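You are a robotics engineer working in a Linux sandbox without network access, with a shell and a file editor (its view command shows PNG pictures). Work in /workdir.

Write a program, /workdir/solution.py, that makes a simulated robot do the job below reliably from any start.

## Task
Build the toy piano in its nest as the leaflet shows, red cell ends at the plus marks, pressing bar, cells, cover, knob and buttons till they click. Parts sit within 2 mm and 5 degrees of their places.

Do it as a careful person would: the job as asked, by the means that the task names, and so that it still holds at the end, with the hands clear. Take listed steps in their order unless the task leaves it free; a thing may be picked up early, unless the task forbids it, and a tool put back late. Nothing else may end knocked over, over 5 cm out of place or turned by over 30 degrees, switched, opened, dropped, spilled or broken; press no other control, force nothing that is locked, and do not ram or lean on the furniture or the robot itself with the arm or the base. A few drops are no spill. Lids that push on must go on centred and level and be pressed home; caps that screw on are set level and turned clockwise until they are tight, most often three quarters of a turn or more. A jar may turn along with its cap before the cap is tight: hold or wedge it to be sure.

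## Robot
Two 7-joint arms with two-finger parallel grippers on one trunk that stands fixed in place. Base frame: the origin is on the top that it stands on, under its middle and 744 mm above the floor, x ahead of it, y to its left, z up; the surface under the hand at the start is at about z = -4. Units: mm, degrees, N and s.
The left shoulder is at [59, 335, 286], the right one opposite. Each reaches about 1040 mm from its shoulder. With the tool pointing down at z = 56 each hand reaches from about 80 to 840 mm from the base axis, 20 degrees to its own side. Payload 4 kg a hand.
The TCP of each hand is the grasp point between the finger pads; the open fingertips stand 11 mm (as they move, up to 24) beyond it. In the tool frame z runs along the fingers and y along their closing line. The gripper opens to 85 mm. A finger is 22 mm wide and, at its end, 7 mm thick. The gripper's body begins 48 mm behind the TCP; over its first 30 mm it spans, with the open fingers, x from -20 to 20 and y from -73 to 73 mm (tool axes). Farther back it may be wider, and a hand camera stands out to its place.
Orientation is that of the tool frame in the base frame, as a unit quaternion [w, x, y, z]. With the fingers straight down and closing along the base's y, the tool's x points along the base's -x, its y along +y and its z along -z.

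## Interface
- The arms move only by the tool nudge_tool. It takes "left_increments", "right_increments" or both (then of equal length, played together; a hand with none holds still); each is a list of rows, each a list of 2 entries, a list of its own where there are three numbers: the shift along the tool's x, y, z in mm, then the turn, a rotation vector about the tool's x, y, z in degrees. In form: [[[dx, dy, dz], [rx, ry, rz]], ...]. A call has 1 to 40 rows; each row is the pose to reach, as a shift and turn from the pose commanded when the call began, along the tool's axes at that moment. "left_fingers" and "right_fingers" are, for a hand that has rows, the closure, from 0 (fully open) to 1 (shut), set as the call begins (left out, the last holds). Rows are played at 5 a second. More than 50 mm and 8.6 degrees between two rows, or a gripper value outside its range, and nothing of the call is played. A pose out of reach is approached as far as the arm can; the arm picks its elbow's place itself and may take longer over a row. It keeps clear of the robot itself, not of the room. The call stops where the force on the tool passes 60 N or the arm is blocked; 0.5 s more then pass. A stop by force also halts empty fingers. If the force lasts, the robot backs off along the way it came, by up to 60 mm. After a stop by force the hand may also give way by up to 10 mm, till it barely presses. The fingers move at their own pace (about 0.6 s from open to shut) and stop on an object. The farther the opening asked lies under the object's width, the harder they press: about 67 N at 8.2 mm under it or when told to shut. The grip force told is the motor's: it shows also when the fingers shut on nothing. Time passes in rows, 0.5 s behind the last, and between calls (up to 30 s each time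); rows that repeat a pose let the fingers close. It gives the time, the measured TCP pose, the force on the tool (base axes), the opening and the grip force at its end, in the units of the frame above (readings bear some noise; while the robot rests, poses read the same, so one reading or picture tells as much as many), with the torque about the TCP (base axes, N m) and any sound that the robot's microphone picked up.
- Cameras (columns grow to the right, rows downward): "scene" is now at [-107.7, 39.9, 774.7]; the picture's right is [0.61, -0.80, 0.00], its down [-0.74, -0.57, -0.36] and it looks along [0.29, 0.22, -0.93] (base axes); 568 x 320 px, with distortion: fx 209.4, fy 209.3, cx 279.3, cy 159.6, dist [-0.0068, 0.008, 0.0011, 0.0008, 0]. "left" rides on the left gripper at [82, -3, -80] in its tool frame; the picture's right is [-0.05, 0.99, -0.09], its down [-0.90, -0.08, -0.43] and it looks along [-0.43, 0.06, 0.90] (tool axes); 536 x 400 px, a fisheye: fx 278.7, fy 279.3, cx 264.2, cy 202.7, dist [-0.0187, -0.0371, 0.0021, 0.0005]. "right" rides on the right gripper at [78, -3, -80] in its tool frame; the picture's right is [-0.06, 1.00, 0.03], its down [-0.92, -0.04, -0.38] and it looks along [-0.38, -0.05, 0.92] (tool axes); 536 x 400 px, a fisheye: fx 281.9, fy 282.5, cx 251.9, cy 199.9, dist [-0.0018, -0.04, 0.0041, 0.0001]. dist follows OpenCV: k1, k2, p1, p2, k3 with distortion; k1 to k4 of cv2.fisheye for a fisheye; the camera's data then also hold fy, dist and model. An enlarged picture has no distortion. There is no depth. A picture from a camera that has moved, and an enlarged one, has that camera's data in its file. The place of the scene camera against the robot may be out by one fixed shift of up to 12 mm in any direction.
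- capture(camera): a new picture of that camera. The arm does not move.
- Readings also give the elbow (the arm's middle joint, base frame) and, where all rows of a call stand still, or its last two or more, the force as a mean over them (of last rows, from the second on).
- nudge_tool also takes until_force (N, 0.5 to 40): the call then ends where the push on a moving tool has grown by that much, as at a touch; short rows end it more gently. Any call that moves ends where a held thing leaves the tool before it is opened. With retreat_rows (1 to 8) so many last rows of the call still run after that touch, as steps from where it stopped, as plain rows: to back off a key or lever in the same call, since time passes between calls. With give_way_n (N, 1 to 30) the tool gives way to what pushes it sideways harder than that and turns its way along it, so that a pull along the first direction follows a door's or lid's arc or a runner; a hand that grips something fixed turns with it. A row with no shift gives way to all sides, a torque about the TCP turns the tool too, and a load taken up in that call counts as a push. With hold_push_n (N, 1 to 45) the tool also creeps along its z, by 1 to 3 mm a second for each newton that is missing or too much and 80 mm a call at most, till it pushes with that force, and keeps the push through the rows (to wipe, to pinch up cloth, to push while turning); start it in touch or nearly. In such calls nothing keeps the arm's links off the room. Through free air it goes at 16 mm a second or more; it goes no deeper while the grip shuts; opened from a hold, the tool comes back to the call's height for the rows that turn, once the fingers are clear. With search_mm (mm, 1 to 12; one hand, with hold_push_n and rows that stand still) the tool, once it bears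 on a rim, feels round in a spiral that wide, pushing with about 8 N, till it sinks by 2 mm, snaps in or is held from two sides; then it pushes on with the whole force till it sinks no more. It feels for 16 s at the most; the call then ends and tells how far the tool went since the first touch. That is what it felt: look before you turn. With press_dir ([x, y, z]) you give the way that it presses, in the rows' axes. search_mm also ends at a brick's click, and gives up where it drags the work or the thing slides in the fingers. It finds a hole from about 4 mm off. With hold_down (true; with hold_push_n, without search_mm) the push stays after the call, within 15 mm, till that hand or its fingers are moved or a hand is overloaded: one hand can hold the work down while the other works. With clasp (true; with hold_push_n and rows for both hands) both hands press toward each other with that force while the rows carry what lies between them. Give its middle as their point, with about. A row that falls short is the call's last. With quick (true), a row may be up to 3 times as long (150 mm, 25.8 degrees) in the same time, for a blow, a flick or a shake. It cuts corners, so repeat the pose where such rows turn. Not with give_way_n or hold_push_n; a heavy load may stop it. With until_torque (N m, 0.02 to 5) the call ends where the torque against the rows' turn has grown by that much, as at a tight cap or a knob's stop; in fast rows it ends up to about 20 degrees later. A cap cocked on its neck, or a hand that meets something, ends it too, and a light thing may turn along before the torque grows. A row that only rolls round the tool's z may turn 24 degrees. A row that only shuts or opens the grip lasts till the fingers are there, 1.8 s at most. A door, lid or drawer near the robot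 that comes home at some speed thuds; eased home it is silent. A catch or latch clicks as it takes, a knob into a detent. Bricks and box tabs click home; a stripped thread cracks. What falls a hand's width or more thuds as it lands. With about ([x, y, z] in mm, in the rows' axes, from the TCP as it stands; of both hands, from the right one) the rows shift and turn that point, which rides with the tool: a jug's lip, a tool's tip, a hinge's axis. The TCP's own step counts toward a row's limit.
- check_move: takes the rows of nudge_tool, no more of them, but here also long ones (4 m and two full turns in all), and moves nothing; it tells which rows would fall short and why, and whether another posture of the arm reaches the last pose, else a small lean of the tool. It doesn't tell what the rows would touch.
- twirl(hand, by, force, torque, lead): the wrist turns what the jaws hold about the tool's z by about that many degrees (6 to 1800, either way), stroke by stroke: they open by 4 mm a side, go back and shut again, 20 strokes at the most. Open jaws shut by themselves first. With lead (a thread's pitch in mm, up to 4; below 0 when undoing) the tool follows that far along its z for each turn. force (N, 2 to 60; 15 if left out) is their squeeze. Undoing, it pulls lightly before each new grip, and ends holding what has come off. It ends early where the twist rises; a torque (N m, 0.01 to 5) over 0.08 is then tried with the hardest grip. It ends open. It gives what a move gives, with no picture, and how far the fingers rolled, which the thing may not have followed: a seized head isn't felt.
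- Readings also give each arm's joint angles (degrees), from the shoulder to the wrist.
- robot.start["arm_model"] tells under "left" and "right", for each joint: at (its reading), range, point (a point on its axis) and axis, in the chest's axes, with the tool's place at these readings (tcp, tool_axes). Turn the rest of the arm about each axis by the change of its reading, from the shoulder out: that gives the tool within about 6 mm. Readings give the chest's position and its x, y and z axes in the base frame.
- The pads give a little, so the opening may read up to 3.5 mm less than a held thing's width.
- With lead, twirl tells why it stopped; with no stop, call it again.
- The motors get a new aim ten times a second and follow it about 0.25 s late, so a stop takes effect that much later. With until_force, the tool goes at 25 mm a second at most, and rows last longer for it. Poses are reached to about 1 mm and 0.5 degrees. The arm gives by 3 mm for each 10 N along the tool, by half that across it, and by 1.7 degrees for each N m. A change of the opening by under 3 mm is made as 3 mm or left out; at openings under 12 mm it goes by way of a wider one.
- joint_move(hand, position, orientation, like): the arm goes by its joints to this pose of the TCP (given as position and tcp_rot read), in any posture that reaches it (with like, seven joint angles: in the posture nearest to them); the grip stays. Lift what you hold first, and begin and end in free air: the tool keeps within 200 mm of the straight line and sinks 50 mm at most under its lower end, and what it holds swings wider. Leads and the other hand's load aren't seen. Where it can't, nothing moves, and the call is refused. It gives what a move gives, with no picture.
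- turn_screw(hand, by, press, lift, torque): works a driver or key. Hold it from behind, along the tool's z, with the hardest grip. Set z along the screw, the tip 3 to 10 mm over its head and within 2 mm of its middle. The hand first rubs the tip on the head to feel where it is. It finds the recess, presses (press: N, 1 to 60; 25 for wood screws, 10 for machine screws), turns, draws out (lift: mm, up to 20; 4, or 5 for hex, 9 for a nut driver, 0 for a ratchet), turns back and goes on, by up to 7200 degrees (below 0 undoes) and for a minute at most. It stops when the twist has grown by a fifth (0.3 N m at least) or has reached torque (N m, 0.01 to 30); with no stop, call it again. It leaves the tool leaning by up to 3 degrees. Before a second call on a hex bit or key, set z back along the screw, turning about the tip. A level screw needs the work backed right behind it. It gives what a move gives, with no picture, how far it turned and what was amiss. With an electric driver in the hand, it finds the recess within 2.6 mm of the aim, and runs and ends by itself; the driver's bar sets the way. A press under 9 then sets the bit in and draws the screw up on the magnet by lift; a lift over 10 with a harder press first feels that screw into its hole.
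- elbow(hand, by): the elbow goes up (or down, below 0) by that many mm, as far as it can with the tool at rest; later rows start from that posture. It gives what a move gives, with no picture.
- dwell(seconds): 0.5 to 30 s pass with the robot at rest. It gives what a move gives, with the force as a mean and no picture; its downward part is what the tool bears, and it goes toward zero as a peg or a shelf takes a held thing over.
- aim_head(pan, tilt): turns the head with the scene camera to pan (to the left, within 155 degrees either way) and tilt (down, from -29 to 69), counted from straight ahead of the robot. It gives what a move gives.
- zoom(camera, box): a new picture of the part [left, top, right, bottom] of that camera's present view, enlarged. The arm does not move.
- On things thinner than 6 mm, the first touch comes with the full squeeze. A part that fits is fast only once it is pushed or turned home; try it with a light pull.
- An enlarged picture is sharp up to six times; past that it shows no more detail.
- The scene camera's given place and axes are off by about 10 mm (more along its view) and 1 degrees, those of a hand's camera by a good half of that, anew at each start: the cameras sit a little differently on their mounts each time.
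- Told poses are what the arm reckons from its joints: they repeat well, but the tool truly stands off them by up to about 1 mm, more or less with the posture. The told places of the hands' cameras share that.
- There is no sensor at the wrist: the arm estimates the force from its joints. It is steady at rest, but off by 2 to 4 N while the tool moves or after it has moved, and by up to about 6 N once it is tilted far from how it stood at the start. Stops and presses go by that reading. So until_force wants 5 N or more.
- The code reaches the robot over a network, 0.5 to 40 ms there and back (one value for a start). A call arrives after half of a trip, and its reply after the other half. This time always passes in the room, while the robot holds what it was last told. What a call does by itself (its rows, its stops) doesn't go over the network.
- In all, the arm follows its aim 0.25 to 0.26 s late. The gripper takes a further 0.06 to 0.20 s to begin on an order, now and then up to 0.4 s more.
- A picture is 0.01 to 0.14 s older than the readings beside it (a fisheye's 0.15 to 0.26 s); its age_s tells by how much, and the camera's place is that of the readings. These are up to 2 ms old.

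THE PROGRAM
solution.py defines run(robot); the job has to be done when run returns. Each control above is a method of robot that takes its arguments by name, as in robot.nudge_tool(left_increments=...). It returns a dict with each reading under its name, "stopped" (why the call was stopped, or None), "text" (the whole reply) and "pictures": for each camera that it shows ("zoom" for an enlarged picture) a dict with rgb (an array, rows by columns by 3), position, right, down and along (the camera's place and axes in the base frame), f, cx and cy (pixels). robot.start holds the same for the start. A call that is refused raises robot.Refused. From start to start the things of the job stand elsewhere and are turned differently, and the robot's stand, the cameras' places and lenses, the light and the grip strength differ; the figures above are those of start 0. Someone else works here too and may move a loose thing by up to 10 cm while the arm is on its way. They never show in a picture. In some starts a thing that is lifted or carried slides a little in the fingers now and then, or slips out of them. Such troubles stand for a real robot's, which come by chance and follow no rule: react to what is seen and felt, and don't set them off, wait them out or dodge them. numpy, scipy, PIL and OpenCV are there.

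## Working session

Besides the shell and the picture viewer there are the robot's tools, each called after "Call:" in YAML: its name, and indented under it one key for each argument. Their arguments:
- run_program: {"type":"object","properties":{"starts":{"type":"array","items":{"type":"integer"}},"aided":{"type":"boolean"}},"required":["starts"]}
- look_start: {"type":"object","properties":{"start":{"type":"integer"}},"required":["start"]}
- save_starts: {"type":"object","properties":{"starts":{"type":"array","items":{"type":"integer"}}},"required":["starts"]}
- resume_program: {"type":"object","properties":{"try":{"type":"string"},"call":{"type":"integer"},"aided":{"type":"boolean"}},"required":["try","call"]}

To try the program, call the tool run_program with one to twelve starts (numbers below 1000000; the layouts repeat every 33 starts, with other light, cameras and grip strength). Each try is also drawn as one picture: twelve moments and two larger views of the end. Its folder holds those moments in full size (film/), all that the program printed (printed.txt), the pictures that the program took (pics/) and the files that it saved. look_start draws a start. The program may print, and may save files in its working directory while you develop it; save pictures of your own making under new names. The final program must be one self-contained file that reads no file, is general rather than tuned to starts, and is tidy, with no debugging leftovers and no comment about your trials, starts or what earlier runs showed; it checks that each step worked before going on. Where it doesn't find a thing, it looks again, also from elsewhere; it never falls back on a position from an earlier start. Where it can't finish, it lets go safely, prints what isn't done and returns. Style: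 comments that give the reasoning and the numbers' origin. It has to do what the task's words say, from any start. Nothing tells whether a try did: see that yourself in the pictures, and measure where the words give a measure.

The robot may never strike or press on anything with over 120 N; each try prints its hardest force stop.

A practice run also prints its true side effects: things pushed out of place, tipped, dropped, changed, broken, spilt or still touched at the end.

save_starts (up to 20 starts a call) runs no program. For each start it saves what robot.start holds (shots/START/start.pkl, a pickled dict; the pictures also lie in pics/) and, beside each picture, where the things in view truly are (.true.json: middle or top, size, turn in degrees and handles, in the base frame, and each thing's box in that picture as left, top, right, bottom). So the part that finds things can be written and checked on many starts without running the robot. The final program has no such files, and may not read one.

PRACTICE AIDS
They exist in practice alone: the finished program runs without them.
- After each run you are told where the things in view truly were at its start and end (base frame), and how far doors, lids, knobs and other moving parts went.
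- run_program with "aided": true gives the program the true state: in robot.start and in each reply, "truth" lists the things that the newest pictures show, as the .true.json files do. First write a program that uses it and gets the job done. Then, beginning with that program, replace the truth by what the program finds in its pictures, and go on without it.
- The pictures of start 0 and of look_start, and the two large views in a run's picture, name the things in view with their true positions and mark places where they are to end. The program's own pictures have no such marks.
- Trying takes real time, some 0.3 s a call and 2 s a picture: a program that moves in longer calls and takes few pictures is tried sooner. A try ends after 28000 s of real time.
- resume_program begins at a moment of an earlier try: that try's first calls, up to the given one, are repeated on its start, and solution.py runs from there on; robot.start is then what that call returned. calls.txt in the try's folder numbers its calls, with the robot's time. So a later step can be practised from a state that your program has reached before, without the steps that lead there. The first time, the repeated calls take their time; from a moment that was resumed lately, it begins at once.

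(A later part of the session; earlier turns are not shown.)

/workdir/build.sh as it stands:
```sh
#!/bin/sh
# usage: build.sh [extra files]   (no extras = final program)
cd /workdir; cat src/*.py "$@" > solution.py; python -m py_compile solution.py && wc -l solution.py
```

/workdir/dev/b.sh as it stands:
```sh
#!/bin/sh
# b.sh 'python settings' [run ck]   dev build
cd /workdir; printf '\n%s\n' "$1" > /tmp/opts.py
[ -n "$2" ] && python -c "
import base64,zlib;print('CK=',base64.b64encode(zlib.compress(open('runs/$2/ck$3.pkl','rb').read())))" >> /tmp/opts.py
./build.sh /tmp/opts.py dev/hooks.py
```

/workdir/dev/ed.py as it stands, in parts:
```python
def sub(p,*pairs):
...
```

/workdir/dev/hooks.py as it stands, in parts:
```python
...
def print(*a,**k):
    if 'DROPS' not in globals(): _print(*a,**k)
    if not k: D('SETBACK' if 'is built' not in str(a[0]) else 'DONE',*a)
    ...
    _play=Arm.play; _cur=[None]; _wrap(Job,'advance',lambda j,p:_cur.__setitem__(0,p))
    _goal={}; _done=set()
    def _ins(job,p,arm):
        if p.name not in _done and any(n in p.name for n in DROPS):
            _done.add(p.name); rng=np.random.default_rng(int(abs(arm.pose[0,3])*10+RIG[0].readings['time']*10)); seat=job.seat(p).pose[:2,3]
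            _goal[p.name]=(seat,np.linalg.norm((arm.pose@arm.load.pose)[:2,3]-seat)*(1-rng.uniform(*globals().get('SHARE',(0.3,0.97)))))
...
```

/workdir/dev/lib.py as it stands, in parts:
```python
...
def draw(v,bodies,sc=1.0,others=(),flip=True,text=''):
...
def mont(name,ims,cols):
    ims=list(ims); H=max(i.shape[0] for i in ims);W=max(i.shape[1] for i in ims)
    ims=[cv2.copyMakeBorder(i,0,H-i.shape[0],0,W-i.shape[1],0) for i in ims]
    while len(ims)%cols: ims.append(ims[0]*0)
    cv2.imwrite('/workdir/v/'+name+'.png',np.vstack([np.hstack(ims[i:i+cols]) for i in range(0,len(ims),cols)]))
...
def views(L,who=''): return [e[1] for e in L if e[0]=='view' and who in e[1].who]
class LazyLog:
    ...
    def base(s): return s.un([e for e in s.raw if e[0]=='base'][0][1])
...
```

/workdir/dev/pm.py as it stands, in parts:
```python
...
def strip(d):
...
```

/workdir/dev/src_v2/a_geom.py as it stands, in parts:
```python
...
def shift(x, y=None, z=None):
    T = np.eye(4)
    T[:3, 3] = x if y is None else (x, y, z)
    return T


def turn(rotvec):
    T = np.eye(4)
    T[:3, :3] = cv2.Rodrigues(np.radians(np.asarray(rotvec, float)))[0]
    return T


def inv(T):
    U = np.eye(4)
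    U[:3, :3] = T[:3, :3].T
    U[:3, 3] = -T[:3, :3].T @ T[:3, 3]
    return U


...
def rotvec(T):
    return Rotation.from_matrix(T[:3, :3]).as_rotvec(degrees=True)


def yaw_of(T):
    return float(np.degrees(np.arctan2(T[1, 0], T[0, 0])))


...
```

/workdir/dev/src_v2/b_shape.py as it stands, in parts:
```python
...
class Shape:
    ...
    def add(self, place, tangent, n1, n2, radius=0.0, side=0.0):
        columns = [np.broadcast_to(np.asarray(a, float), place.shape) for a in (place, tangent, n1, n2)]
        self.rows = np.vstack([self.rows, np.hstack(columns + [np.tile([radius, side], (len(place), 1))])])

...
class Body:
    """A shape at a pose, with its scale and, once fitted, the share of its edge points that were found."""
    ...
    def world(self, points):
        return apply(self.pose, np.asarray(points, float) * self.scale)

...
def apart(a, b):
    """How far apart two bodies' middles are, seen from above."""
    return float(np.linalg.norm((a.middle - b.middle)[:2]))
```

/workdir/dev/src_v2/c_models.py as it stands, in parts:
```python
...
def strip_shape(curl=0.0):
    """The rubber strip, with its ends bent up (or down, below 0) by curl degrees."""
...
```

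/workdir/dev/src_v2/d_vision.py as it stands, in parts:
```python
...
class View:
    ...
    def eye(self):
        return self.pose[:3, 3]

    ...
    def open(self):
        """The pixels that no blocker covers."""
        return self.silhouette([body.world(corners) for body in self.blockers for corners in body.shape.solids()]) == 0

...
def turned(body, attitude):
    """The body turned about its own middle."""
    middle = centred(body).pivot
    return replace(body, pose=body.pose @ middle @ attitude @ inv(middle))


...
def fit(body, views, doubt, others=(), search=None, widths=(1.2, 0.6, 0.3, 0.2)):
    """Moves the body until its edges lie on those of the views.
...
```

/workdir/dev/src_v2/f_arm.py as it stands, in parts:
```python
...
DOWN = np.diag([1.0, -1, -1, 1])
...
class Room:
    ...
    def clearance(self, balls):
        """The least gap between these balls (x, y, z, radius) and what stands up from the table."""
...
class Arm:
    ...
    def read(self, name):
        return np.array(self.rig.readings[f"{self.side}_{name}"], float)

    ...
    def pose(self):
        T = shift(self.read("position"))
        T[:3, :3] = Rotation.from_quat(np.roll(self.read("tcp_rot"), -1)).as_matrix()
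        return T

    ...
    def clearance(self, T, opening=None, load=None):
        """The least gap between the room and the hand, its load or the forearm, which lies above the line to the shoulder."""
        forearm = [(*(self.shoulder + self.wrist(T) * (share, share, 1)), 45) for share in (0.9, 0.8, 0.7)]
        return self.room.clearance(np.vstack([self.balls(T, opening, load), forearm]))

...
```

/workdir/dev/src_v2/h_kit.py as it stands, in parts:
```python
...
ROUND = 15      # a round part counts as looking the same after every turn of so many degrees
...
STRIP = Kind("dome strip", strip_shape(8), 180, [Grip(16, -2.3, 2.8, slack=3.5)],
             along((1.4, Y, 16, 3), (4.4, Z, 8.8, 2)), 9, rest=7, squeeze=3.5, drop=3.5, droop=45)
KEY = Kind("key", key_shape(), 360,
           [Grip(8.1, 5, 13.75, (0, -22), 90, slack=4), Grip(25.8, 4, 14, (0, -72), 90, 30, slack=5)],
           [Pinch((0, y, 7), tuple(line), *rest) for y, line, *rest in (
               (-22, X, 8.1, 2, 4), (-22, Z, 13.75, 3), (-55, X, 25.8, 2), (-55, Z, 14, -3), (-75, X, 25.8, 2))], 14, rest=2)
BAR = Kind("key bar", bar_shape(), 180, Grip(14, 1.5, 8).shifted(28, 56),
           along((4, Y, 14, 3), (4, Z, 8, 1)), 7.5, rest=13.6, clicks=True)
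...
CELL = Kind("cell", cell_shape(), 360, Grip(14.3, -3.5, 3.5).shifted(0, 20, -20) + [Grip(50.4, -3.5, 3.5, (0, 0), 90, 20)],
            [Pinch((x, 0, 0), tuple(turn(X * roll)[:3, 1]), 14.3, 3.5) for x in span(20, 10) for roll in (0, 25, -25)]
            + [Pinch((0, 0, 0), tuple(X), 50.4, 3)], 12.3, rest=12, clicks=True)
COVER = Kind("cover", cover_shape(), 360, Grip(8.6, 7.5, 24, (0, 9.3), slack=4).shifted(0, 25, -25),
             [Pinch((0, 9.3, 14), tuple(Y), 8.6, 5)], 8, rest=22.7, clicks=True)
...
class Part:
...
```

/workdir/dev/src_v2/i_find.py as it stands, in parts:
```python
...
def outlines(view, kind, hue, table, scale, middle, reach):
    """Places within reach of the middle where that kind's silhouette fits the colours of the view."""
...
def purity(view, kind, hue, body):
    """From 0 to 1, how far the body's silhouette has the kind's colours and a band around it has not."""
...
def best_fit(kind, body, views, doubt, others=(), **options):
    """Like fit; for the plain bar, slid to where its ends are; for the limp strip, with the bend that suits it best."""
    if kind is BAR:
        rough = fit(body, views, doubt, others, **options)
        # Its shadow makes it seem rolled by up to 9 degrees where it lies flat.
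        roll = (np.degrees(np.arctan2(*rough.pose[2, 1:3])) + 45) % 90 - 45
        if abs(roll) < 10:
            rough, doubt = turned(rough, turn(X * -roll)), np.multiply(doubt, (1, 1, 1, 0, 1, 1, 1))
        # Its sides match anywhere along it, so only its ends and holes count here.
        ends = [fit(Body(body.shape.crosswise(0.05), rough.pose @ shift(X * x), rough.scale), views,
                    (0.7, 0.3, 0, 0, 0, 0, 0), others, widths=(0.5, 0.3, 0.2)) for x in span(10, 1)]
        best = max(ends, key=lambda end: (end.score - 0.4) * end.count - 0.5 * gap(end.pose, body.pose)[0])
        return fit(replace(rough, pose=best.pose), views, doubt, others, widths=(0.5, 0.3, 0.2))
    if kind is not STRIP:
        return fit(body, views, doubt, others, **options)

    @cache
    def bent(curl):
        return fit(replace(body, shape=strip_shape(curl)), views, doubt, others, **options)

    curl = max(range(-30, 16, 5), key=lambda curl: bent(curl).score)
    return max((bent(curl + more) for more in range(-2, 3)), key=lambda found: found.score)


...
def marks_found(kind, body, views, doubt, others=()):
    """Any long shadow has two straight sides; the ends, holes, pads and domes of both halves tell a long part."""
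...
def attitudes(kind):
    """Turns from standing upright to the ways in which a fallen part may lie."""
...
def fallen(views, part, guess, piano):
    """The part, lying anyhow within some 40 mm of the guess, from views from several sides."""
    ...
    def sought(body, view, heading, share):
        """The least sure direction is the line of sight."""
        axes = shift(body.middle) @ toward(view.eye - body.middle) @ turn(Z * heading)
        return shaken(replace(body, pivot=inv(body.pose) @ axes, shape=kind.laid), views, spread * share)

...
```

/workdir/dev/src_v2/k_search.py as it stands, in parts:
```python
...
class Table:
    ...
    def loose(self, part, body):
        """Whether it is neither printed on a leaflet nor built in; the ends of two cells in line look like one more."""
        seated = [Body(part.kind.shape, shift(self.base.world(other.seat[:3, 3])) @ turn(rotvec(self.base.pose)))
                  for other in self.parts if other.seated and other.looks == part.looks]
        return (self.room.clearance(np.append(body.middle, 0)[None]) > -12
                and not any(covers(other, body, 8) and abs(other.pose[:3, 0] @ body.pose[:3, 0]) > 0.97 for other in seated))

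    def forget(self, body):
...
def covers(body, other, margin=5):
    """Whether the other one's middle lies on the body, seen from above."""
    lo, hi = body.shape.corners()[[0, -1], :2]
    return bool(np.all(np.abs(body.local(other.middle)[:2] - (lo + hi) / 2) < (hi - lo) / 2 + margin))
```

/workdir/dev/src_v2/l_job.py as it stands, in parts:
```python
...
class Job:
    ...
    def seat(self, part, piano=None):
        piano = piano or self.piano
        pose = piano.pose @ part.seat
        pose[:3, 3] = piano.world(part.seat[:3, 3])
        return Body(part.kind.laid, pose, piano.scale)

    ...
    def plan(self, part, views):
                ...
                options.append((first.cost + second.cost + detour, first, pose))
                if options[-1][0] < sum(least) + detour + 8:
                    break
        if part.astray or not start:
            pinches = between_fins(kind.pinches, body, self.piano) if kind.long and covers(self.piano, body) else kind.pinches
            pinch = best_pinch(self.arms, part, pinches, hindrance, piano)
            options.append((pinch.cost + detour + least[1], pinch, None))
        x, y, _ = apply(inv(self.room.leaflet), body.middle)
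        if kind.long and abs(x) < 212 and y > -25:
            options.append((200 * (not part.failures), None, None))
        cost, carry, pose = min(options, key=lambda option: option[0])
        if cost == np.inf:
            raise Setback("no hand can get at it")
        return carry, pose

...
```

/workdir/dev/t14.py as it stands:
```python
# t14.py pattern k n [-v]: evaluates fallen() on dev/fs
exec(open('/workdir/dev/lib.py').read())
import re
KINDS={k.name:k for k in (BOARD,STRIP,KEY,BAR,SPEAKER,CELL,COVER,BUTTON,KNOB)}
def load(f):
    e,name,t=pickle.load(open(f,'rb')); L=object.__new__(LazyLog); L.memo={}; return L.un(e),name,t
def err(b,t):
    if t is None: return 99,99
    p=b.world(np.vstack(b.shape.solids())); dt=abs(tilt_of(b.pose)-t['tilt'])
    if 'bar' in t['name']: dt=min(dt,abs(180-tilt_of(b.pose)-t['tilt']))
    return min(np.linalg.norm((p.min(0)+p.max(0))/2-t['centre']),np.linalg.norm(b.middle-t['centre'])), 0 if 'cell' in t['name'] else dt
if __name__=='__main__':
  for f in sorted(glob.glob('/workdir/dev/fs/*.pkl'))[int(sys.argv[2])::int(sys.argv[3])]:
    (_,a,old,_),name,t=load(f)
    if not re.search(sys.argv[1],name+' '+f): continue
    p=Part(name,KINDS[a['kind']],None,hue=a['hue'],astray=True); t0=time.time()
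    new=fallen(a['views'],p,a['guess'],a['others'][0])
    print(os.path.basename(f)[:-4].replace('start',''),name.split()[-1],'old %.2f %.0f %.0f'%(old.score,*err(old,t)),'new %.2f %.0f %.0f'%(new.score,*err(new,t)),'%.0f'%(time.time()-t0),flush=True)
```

```bash
cd /workdir; ls dev/src_v2 | wc -l; awk '{printf "%s %s %s %s | ", $1,$8,$9,$10} NR%5==0{print ""}' /tmp/strip_before.txt
```

```text
12
016_33_122 0.17 99 99 | 016_33_153 0.05 99 99 | 016_33_185 0.81 99 99 | 016_8_68 0.80 2 1 | 017_21_68 0.74 1 0 | 
031_133_176 0.53 1 1 | 031_133_190 0.37 5 3 | 031_133_274 0.59 2 4 | 031_133_304 0.86 0 1 | 031_133_318 0.87 0 0 | 
031_134_79 0.59 2 1 | 031_135_79 0.62 1 1 | 031_136_113 0.64 1 0 | 031_136_83 0.00 99 99 | 031_137_158 0.77 2 0 | 
031_137_172 0.80 2 1 | 031_138_93 0.68 1 0 | 031_139_109 0.00 99 99 | 031_139_123 0.42 2 3 | 031_139_137 0.43 1 2 | 
031_139_165 0.58 1 1 | 031_139_179 0.58 1 1 | 031_140_124 0.29 2 6 | 031_140_151 0.29 99 99 | 031_140_215 0.12 99 99 | 
031_140_248 0.19 99 99 | 031_141_115 0.78 1 0 | 031_141_85 0.00 99 99 | 031_142_111 0.45 3 0 | 031_142_125 0.50 2 0 | 
031_142_139 0.60 1 0 | 031_142_86 0.03 99 99 | 031_142_97 0.65 1 0 | 031_143_82 0.60 2 0 | 031_144_163 0.70 3 1 | 
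031_144_177 0.76 2 1 | 032_145_100 0.71 3 1 | 032_145_132 0.73 1 0 | 032_145_87 0.48 6 1 | 032_146_104 0.49 3 1 | 
032_146_88 0.43 99 99 | 032_147_102 0.34 99 99 | 032_148_116 0.68 99 99 | 032_148_132 0.68 2 0 | 032_149_106 0.89 3 0 | 
032_150_121 0.40 1 1 | 032_150_137 0.67 2 1 | 032_151_134 0.64 99 99 | 032_152_152 0.27 1 2 | 032_152_165 0.37 1 3 | 
032_153_101 0.17 157 80 | 032_153_133 0.75 2 2 | 032_154_87 0.64 2 0 | 032_155_100 0.25 1 1 | 032_155_133 0.13 99 99 | 
032_155_149 0.11 99 99 | 032_155_87 0.26 2 1 | 032_156_89 0.45 1 1 | 033_203_227 0.69 2 1 | 033_203_369 0.66 2 1 | 
037_211_211 0.71 2 0 | 037_215_2215 0.77 2 1 | 037_215_227 0.61 5 1 | 037_215_369 0.59 4 1 | 037_215_511 0.60 4 1 | 
037_215_795 0.60 4 1 | 037_220_211 0.85 1 1 | 037_220_353 0.83 1 0 | 038_215_266 0.69 0 0 | 046_262_342 0.54 99 99 | 
047_248_232 0.62 2 0 | 049_253_374 0.67 1 1 | 049_253_800 0.70 1 0 | 049_256_358 0.64 1 0 | 056_266_1770 0.26 48 126 | 
056_266_2066 0.24 46 129 | 056_266_415 0.31 99 99 | 
```

```bash
cd /workdir && cat dev/ed.py && python - <<'E'
exec(open('/workdir/dev/ed.py').read())
sub('i_find.py','''def attitudes(kind):.....for roll in rolls]
''','''def postures(kind):
    """The ways in which a fallen part may lie, each as a shape and a turn from standing upright."""
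    # A cell looks the same all round, and the bar the same from below.
    rolls = {CELL: [0], COVER: [0], BAR: range(-60, 120, 30)}.get(kind, range(0, 360, 30))
    turns = [turn((Y if kind is KEY else X) * roll) for roll in rolls]
    if kind.repeat == ROUND:
        turns = [np.eye(4), DOWN] + [turn(Z * yaw) @ turn(X * tilt) for yaw in range(0, 360, 30) for tilt in (40, 90, 140)]
    # The limp strip may also sag between two things or hang over one.
    bent = [(strip_shape(curl), turn(X * roll)) for curl in (-25, -12, 12, 25) for roll in (0, 180) if kind is STRIP]
    return [(kind.laid, attitude) for attitude in turns] + bent
''',
'''    roughs = [(rough.score * (0.1.....[(0, guess, views[0])]
''','''    roughs = [(rough, view) for view in views
              for rough in outlines(view, kind, part.hue, level, guess.scale, guess.middle, 30) if apart(rough, guess) < 70]
    roughs.sort(key=lambda pair: -pair[0].score * (0.1 + purity(pair[1], kind, part.hue, pair[0])))
    # One dark gap can take all of the first places, so the best match that runs another way (by 8 degrees) counts as well.
    roughs = [(rough, view) for i, (rough, view) in enumerate(roughs)
              if i < 4 or all(abs(rough.pose[:3, 0] @ other.pose[:3, 0]) < 0.99 for other, _ in roughs[:i])]
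''',
'''inv(body.pose) @ axes, shape=kind.laid), views''','''inv(body.pose) @ axes), views''',
'''    found = [sought(turned(rough, attitude), view.....attitudes(kind))]
''','''    found = [sought(turned(replace(rough, shape=shape), attitude), view, yaw_of(rough.pose), 1)
             for (rough, view), (shape, attitude) in itertools.product(roughs[:7] + [(guess, views[0])], postures(kind))]
''',
'range(-30, 16, 5)','range(-30, 31, 5)')
E
grep -n "attitudes" src/*.py; timeout 250 python dev/t14.py '056_start266_(124|269|566|1912)' 0 1
```

```text
def sub(p,*pairs):
    p='/workdir/'+(p if '/' in p else 'src/'+p); s=open(p).read()
    for a,b in zip(pairs[::2],pairs[1::2]):
        if '.....' in a:
            x,y=a.split('.....'); assert s.count(x)==1,(p,x,s.count(x)); i=s.index(x); j=s.index(y,i+len(x)) if y else len(s); s=s[:i]+b+s[j:]
        else:
            assert s.count(a)==1,(p,a,s.count(a)); s=s.replace(a,b)
    open(p,'w').write(s)
src/i_find.py:241:attitudes(kind))]
src/l_job.py:54:            """Out of all attitudes, some will match half of the edges of nearly anything.Traceback (most recent call last):
  File "/workdir/dev/t14.py", line 2, in <module>
    exec(open('/workdir/dev/lib.py').read())
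    ~~~~^^^^^^^^^^^^^^^^^^^^^^^^^^^^^^^^^^^^
  File "<string>", line 2, in <module>
  File "<string>", line 1844
    for roll in rolls]
                     ^
SyntaxError: unmatched ']'
```

```bash
cd /workdir && sed -i -e '/^for roll in rolls\]$/d' -e '/^\[(0, guess, views\[0\])\]$/d' -e '/^attitudes(kind))\]$/d' src/i_find.py && sed -n '195,256p' src/i_find.py && timeout 300 python dev/t14.py '056_start266_(124|269|566|1912)' 0 1
```

```text
    """The ways in which a fallen part may lie, each as a shape and a turn from standing upright."""
    # A cell looks the same all round, and the bar the same from below.
    rolls = {CELL: [0], COVER: [0], BAR: range(-60, 120, 30)}.get(kind, range(0, 360, 30))
    turns = [turn((Y if kind is KEY else X) * roll) for roll in rolls]
    if kind.repeat == ROUND:
        turns = [np.eye(4), DOWN] + [turn(Z * yaw) @ turn(X * tilt) for yaw in range(0, 360, 30) for tilt in (40, 90, 140)]
    # The limp strip may also sag between two things or hang over one.
    bent = [(strip_shape(curl), turn(X * roll)) for curl in (-25, -12, 12, 25) for roll in (0, 180) if kind is STRIP]
    return [(kind.laid, attitude) for attitude in turns] + bent


def fallen(views, part, guess, piano):
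    """The part, lying anyhow within some 40 mm of the guess, from views from several sides."""
    kind = part.kind
    level = guess.pose[2, 3] - kind.rest
    roughs = [(rough, view) for view in views
              for rough in outlines(view, kind, part.hue, level, guess.scale, guess.middle, 30) if apart(rough, guess) < 70]
    roughs.sort(key=lambda pair: -pair[0].score * (0.1 + purity(pair[1], kind, part.hue, pair[0])))
    # One dark gap can take all of the first places, so the best match that runs another way (by 8 degrees) counts as well.
    roughs = [(rough, view) for i, (rough, view) in enumerate(roughs)
              if i < 4 or all(abs(rough.pose[:3, 0] @ other.pose[:3, 0]) < 0.99 for other, _ in roughs[:i])]
    swing = min(1000 / kind.size, 15)
    spread = np.array([4 + 10 * kind.long, 4, 10, 10, 15 if kind is KEY else swing, swing / 2])

    def sought(body, view, heading, share):
        """The least sure direction is the line of sight."""
        axes = shift(body.middle) @ toward(view.eye - body.middle) @ turn(Z * heading)
        return shaken(replace(body, pivot=inv(body.pose) @ axes), views, spread * share)

    def refined(bodies, refit):
        return [refit(centred(body), views, freedom(kind, 2, 2, 8), [piano]) for body in bodies]

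    def on_top(body):
        """A dark gap between two things matches best where the part would be sunk in the table."""
        lowest = body.world(np.vstack(body.shape.solids()))[:, 2].min() - (piano.pose[2, 3] - FLOOR_HEIGHT)
        return np.interp(lowest, (-12, -4), (0.4, 1))

    def merit(body):
        """A wrong face may match as well as the right one, but with fewer edges."""
        colour = np.mean([purity(view, kind, part.hue, body) for view in views])
        return (body.score * on_top(body) - 0.45) * np.sqrt(body.count) * min(colour + 0.05, 0.4)

    found = [sought(turned(replace(rough, shape=shape), attitude), view, yaw_of(rough.pose), 1)
             for (rough, view), (shape, attitude) in itertools.product(roughs[:7] + [(guess, views[0])], postures(kind))]
    found.sort(key=lambda body: -body.score)
    found = sorted(refined([guess] + found[:35], fit), key=merit, reverse=True)[:6]
    # A pose that suits one view may still be off along that view's line of sight.
    found += refined([sought(body, view, yaw_of(body.pose), 0.5) for body in found[:3] for view in views], fit)
    found = refined(sorted(found, key=merit, reverse=True)[:8], partial(best_fit, kind))
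    body, marks = max(((body, marks_found(kind, body, views, (1.5, 1.5, 3, 5, 3, 1, 0), [piano])) for body in found),
                      key=lambda pair: merit(pair[0]) * pair[1])
    if kind is CELL:
        body.pose = body.pose @ turn(X * -np.degrees(np.arctan2(body.pose[2, 1], body.pose[2, 2])))
    if kind is BAR and body.pose[:3, 2] @ guess.pose[:3, 2] < -0.5:
        body = turned(body, DOWN)
    colour = max(purity(view, kind, part.hue, body) for view in views)
    # A pose that is mostly hidden has few edges to miss.
    shown = body.count / sum(len(visible_edges(body, view).index) + 1 for view in views)
    score = body.score * marks * on_top(body) * min(colour / 0.3, 1) * min(shown / 0.5, 1)
    return replace(body, score=score, hue=hue_of(views[0], body, part))


056_266_124 strip old 0.20 36 90 new 0.37 3 2 17
056_266_1912 strip old 0.13 47 165 new 0.59 2 1 15
056_266_269 strip old 0.18 38 90 new 0.54 1 1 16
056_266_566 strip old 0.13 99 99 new 0.12 99 99 13
```

```bash
cd /workdir && cat > dev/t25.py <<'E'
exec(open('/workdir/dev/t14.py').read().split("if __name__")[0])
ims=[]
for f in sys.argv[2:]:
    (_,a,old,_),name,t=load('/workdir/dev/fs/'+f+'.pkl'); kind=KINDS[a['kind']]
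    p=Part(name,kind,None,hue=a['hue'],astray=True); new=fallen(a['views'],p,a['guess'],a['others'][0])
    r=fit(new,a['views'],(.1,)*6+(0,),a['others'],widths=(.2,))
    print(f,new.score,'fit',r.score,'marks',marks_found(kind,new,a['views'],(1.5,1.5,3,5,3,1,0),a['others']),'pur',[purity(v,kind,a['hue'],new) for v in a['views']],[c for c in range(-60,60) if strip_shape(c) is new.shape])
    ims+=[draw(v,[new],float(sys.argv[1]),a['others']) for v in a['views']]
mont('a',ims,3)
E
python dev/t25.py 1.1 056_start266_124
```

```text
056_start266_124 0.37055927154803453 fit 0.6611221311000157 marks 0.5600118211866373 pur [0.7282766452302442, 0.6509194704735038, 0.6881014584876282] [9]
```

View /workdir/v/a.png

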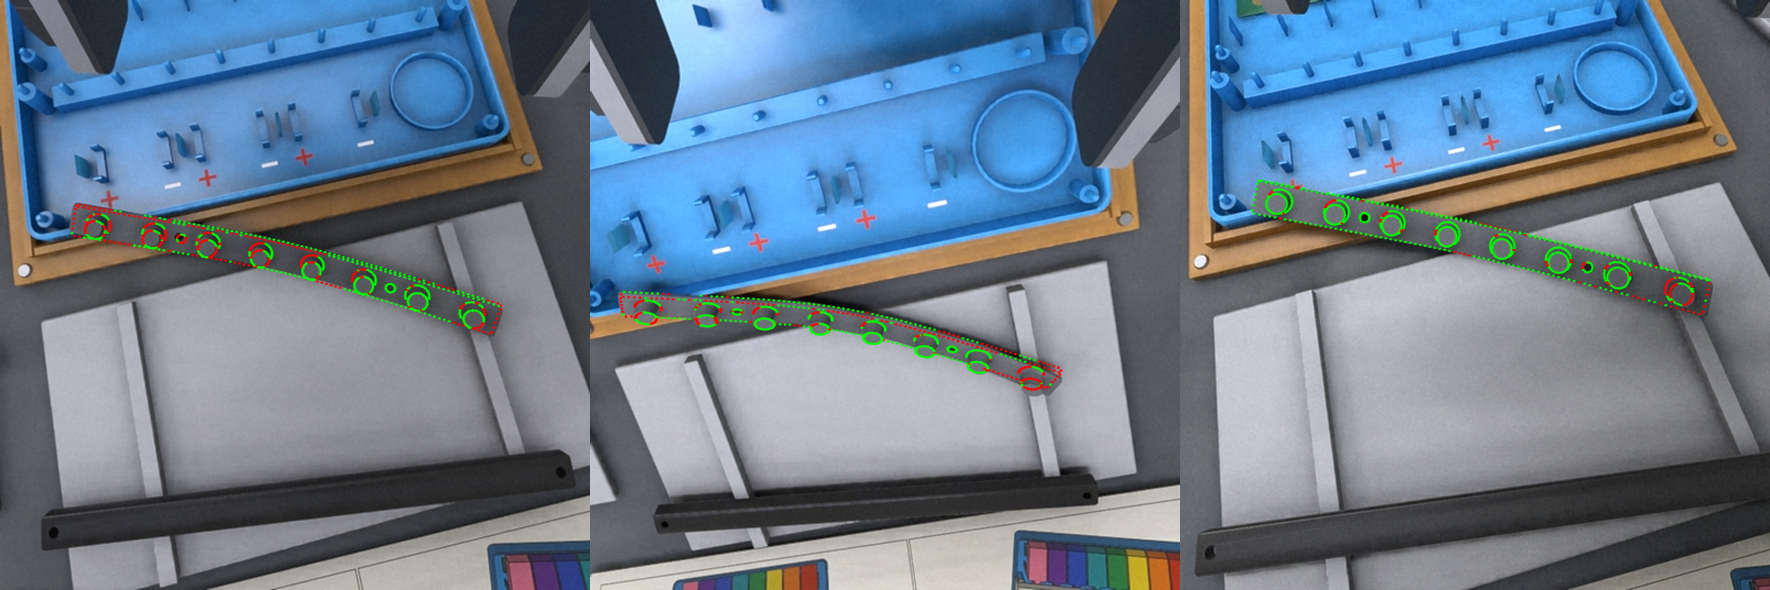

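```bash
cd /workdir && python - <<'E'
exec(open('/workdir/dev/ed.py').read())
sub('k_search.py','''        """Whether it is neither printed on a leaflet nor built in; the ends of two cells in line look like one more."""
        seated = [Body(part.kind.shape, shift(self.base.world(other.seat[:3, 3])) @ turn(rotvec(self.base.pose)))
                  for other in self.parts if other.seated and other.looks == part.looks]
        return (self.room.clearance(np.append(body.middle, 0)[None]) > -12
                and not any(covers(other, body, 8) and abs(other.pose[:3, 0] @ body.pose[:3, 0]) > 0.97 for other in seated))
''','''        """Whether it is neither printed on a leaflet nor something that is known to be there.

        The ends of two built-in cells look like one more, and the bar makes a poor match for the strip.
        """
        known = [Body(part.kind.shape, shift(self.base.world(other.seat[:3, 3])) @ turn(rotvec(self.base.pose)))
                 for other in self.parts if other.seated and other.looks == part.looks]
        known += [bar for bar in self.sightings[BAR.name, None][:1] if part.kind is STRIP and body.score < 0.33]
        return (self.room.clearance(np.append(body.middle, 0)[None]) > -12
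                and not any(covers(other, body, 8) and abs(other.pose[:3, 0] @ body.pose[:3, 0]) > 0.97 for other in known))
''')
sub('l_job.py','''        if kind.long and abs(x) < 212 and y > -25:
''','''        # A poor match may be the rack's rim, and the rack must stay where it is.
        if kind.long and abs(x) < 212 and y > -25 and body.score > 0.3:
''')
E
cat > dev/reg.sh <<'E'
#!/bin/sh
cd /workdir; python dev/t14.py "$1" 0 2 > /tmp/o0.txt 2>&1 & python dev/t14.py "$1" 1 2 > /tmp/o1.txt 2>&1; wait; cat /tmp/o0.txt /tmp/o1.txt | sort > $2
E
chmod +x dev/reg.sh; OMP_NUM_THREADS=1 OPENBLAS_NUM_THREADS=1 dev/reg.sh . /tmp/all_after.txt; wc -l /tmp/all_after.txt
```

```text
Still running in the background as job /tmp/bash_jobs.1000/d882965eb458 (pid 4256).
```

```bash
cd /workdir; cat /tmp/bash_jobs.1000/d882965eb458/rc 2>/dev/null; wc -l /tmp/o0.txt /tmp/o1.txt /tmp/all_after.txt; ps aux | grep t14 | head -3
```

```text
0
  133 /tmp/o0.txt
  132 /tmp/o1.txt
  265 /tmp/all_after.txt
  530 total
agent     4603  0.0  0.0   4320  2692 ?        S    13:09   0:00 grep t14
```

```bash
cd /workdir && python - <<'E'
b={l.split()[0]:l.split() for l in open('/tmp/strip_before.txt')}
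n=0
for l in open('/tmp/all_after.txt'):
    w=l.split(); new=tuple(map(float,w[7:10])); old=tuple(map(float,b[w[0]][7:10] if w[0] in b else w[3:6]))
    bad=lambda x: x[1]!=99 and (x[1]>7 or x[2]>15)
    if bad(new) or bad(old) or abs(new[0]-old[0])>0.08: print(w[0],w[1],old,new,'BAD'*bad(new))
E
```

```text
016_11_346 3 (0.6, 15.0, 0.0) (0.36, 16.0, 0.0) BAD
016_11_354 3 (0.98, 1.0, 0.0) (0.49, 1.0, 0.0) 
016_12_406 3 (0.84, 1.0, 0.0) (0.56, 1.0, 0.0) 
016_12_416 3 (0.94, 54.0, 0.0) (0.71, 54.0, 0.0) BAD
016_33_122 strip (0.17, 99.0, 99.0) (0.03, 99.0, 99.0) 
016_33_282 key (0.51, 99.0, 99.0) (0.4, 99.0, 99.0) 
016_33_290 key (0.48, 99.0, 99.0) (0.65, 99.0, 99.0) 
017_21_317 speaker (0.81, 2.0, 175.0) (0.81, 2.0, 175.0) BAD
017_25_180 board (0.81, 1.0, 2.0) (0.95, 1.0, 2.0) 
017_25_76 board (0.78, 1.0, 2.0) (0.94, 1.0, 2.0) 
017_30_298 bar (0.19, 1.0, 56.0) (0.57, 0.0, 0.0) 
017_30_303 bar (0.56, 99.0, 99.0) (0.75, 99.0, 99.0) 
024_18_263 bar (0.68, 2.0, 3.0) (0.52, 2.0, 0.0) 
024_18_295 bar (0.93, 10.0, 1.0) (0.93, 10.0, 0.0) BAD
030_115_43 board (0.51, 99.0, 99.0) (0.13, 99.0, 99.0) 
031_142_86 strip (0.03, 99.0, 99.0) (0.71, 99.0, 99.0) 
032_153_101 strip (0.17, 157.0, 80.0) (0.17, 165.0, 93.0) BAD
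032_155_100 strip (0.25, 1.0, 1.0) (0.22, 29.0, 1.0) BAD
032_155_133 strip (0.13, 99.0, 99.0) (0.02, 99.0, 99.0) 
032_155_87 strip (0.26, 2.0, 1.0) (0.28, 29.0, 1.0) BAD
056_266_124 strip (0.2, 36.0, 90.0) (0.37, 3.0, 2.0) 
056_266_1770 strip (0.26, 48.0, 126.0) (0.61, 4.0, 1.0) 
056_266_1912 strip (0.13, 47.0, 165.0) (0.59, 2.0, 1.0) 
056_266_2066 strip (0.24, 46.0, 129.0) (0.46, 2.0, 1.0) 
056_266_269 strip (0.18, 38.0, 90.0) (0.54, 1.0, 1.0) 
```

```bash
cd /workdir && dev/b.sh 'UPTO=2; FALL=("dome strip",410,-100,-115)' 053_start266 94
```

```text
2937 solution.py
```

Call:
resume_program:
  try: "052_start266"
  call: 111
  aided: true

```text
start 266: the program ran to its end; ended at 407 s after 75 calls; force stops 0; side effects: none; picture: runs/057_start266/film.png
truly, at the start (base frame, mm): contact board middle [419.0, -106.0, 10.0], turned -86.0 degrees; dome strip middle [473.0, -110.0, 11.0], turned -94.0 degrees; red piano key middle [222.0, 404.0, 3.0], turned 110.0 degrees; orange piano key middle [333.0, 257.0, 6.0], turned 100.0 degrees; yellow piano key middle [268.0, 195.0, 6.0], turned 106.0 degrees; green piano key middle [431.0, 260.0, 6.0], turned 8.0 degrees; teal piano key middle [344.0, 131.0, 6.0], turned -109.0 degrees; blue piano key middle [587.0, 209.0, 3.0], turned 154.0 degrees; purple piano key middle [396.0, 380.0, 6.0], turned -79.0 degrees; pink piano key middle [182.0, 128.0, 3.0], turned 23.0 degrees; large speaker middle [445.0, -556.0, 2.0], turned 63.0 degrees; key bar middle [512.0, -128.0, 13.0], turned 79.0 degrees; dry cell middle [358.0, -311.0, 12.0], turned 87.0 degrees; dry cell middle [353.0, -397.0, 12.0], turned 87.0 degrees; dry cell middle [275.0, -543.0, 3.0], turned -38.0 degrees; piano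 cover middle [182.0, -415.0, 19.0], turned -97.0 degrees
truly, at the end (base frame, mm): contact board middle [233.0, -92.0, 9.0], turned -95.0 degrees; dome strip middle [233.0, -92.0, 15.0], turned 85.0 degrees; red piano key middle [222.0, 404.0, 3.0], turned 110.0 degrees; orange piano key middle [333.0, 257.0, 6.0], turned 100.0 degrees; yellow piano key middle [268.0, 195.0, 6.0], turned 106.0 degrees; green piano key middle [431.0, 260.0, 6.0], turned 8.0 degrees; teal piano key middle [344.0, 131.0, 6.0], turned -109.0 degrees; blue piano key middle [587.0, 209.0, 3.0], turned 154.0 degrees; purple piano key middle [396.0, 380.0, 6.0], turned -79.0 degrees; pink piano key middle [182.0, 128.0, 3.0], turned 23.0 degrees; large speaker middle [445.0, -556.0, 2.0], turned 63.0 degrees; key bar middle [511.0, -124.0, 13.0], turned 80.0 degrees; dry cell middle [358.0, -311.0, 12.0], turned 87.0 degrees; dry cell middle [353.0, -397.0, 12.0], turned 87.0 degrees; dry cell middle [275.0, -543.0, 3.0], turned -38.0 degrees; piano cover middle [182.0, -415.0, 19.0], turned -97.0 degrees
dome strip: the fingers closed to 12.0 mm with 1 N on a part 15.6 mm wide
All parts are fitted, but these do not look right: red key, orange key, yellow key, green key, teal key, blue key, purple key, pink key, cover, purple knob, red button, yellow button, green button.
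```

```bash
cd /workdir && python - <<'E'
exec(open('/workdir/dev/ed.py').read())
s=open('/workdir/dev/hooks.py').read()
if 'NDROP' not in s:
    sub('dev/hooks.py',"_done=set()","_done=[]","if p.name not in _done and any","if _done.count(p.name)<globals().get('NDROP',1) and any","_done.add(p.name)","_done.append(p.name)")
E
cat > dev/g.sh <<'E'
#!/bin/sh
# g.sh run : short log
grep -E "PLAN|FALLEN|SETBACK|DROPPED|LOST|Error" /workdir/runs/$1/dev.txt | sed -e 's/ \+/ /g' -e 's/\(\.[0-9]\)[0-9]\([] ]\)/\1\2/g' | cut -c1-${2:-170}
E
chmod +x dev/g.sh; dev/b.sh 'UPTO=15; DROPS=["cell"]; NDROP=2; SHARE=(0.8,1.0)' 053_start269 461
```

```text
2937 solution.py
```

Call:
resume_program:
  try: "053_start269"
  call: 461
  aided: true

```text
start 269: the program ran to its end; ended at 4317 s after 1565 calls; force stops 2, the hardest at 64 N; side effects: piano case is out of what held it; picture: runs/058_start269/film.png
truly, at the start (base frame, mm): contact board middle [510.0, 309.0, 13.0], turned 74.0 degrees; dome strip middle [560.0, 297.0, 14.0], turned -105.0 degrees; red piano key middle [569.0, 519.0, 10.0], turned -132.0 degrees; orange piano key middle [188.0, 508.0, 6.0], turned 152.0 degrees; yellow piano key middle [721.0, 536.0, 6.0], turned -155.0 degrees; green piano key middle [552.0, 795.0, 6.0], turned 70.0 degrees; teal piano key middle [408.0, 576.0, 10.0], turned 179.0 degrees; blue piano key middle [568.0, 627.0, 10.0], turned 64.0 degrees; purple piano key middle [467.0, 726.0, 10.0], turned 146.0 degrees; pink piano key middle [622.0, 682.0, 10.0], turned -122.0 degrees; large speaker middle [259.0, -29.0, 5.0], turned 126.0 degrees; key bar middle [611.0, 300.0, 16.0], turned 75.0 degrees; dry cell middle [429.0, 122.0, 11.0], turned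 -88.0 degrees; dry cell middle [303.0, 107.0, 6.0], turned 76.0 degrees; dry cell middle [363.0, -35.0, 11.0], turned 93.0 degrees; piano cover middle [173.0, 90.0, 21.0], turned -102.0 degrees
truly, at the end (base frame, mm): contact board middle [413.0, 389.0, 22.0], turned -137.0 degrees; dome strip middle [413.0, 389.0, 27.0], turned 43.0 degrees; red piano key middle [500.0, 433.0, 38.0], turned -138.0 degrees; orange piano key middle [480.0, 415.0, 38.0], turned -138.0 degrees; yellow piano key middle [461.0, 396.0, 38.0], turned -137.0 degrees; green piano key middle [441.0, 378.0, 38.0], turned -138.0 degrees; teal piano key middle [421.0, 360.0, 38.0], turned -137.0 degrees; blue piano key middle [402.0, 343.0, 38.0], turned -138.0 degrees; purple piano key middle [382.0, 324.0, 38.0], turned -138.0 degrees; pink piano key middle [363.0, 306.0, 38.0], turned -137.0 degrees; large speaker middle [552.0, 373.0, 25.0], turned -33.0 degrees; key bar middle [460.0, 338.0, 47.0], turned 43.0 degrees; dry cell middle [403.0, 260.0, 26.0], turned -122.0 degrees; dry cell middle [403.0, 320.0, 40.0], turned -61.0 degrees; dry cell middle [381.0, -25.0, 11.0], turned 91.0 degrees; piano cover middle [173.0, 90.0, 21.0], turned -102.0 degrees
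```

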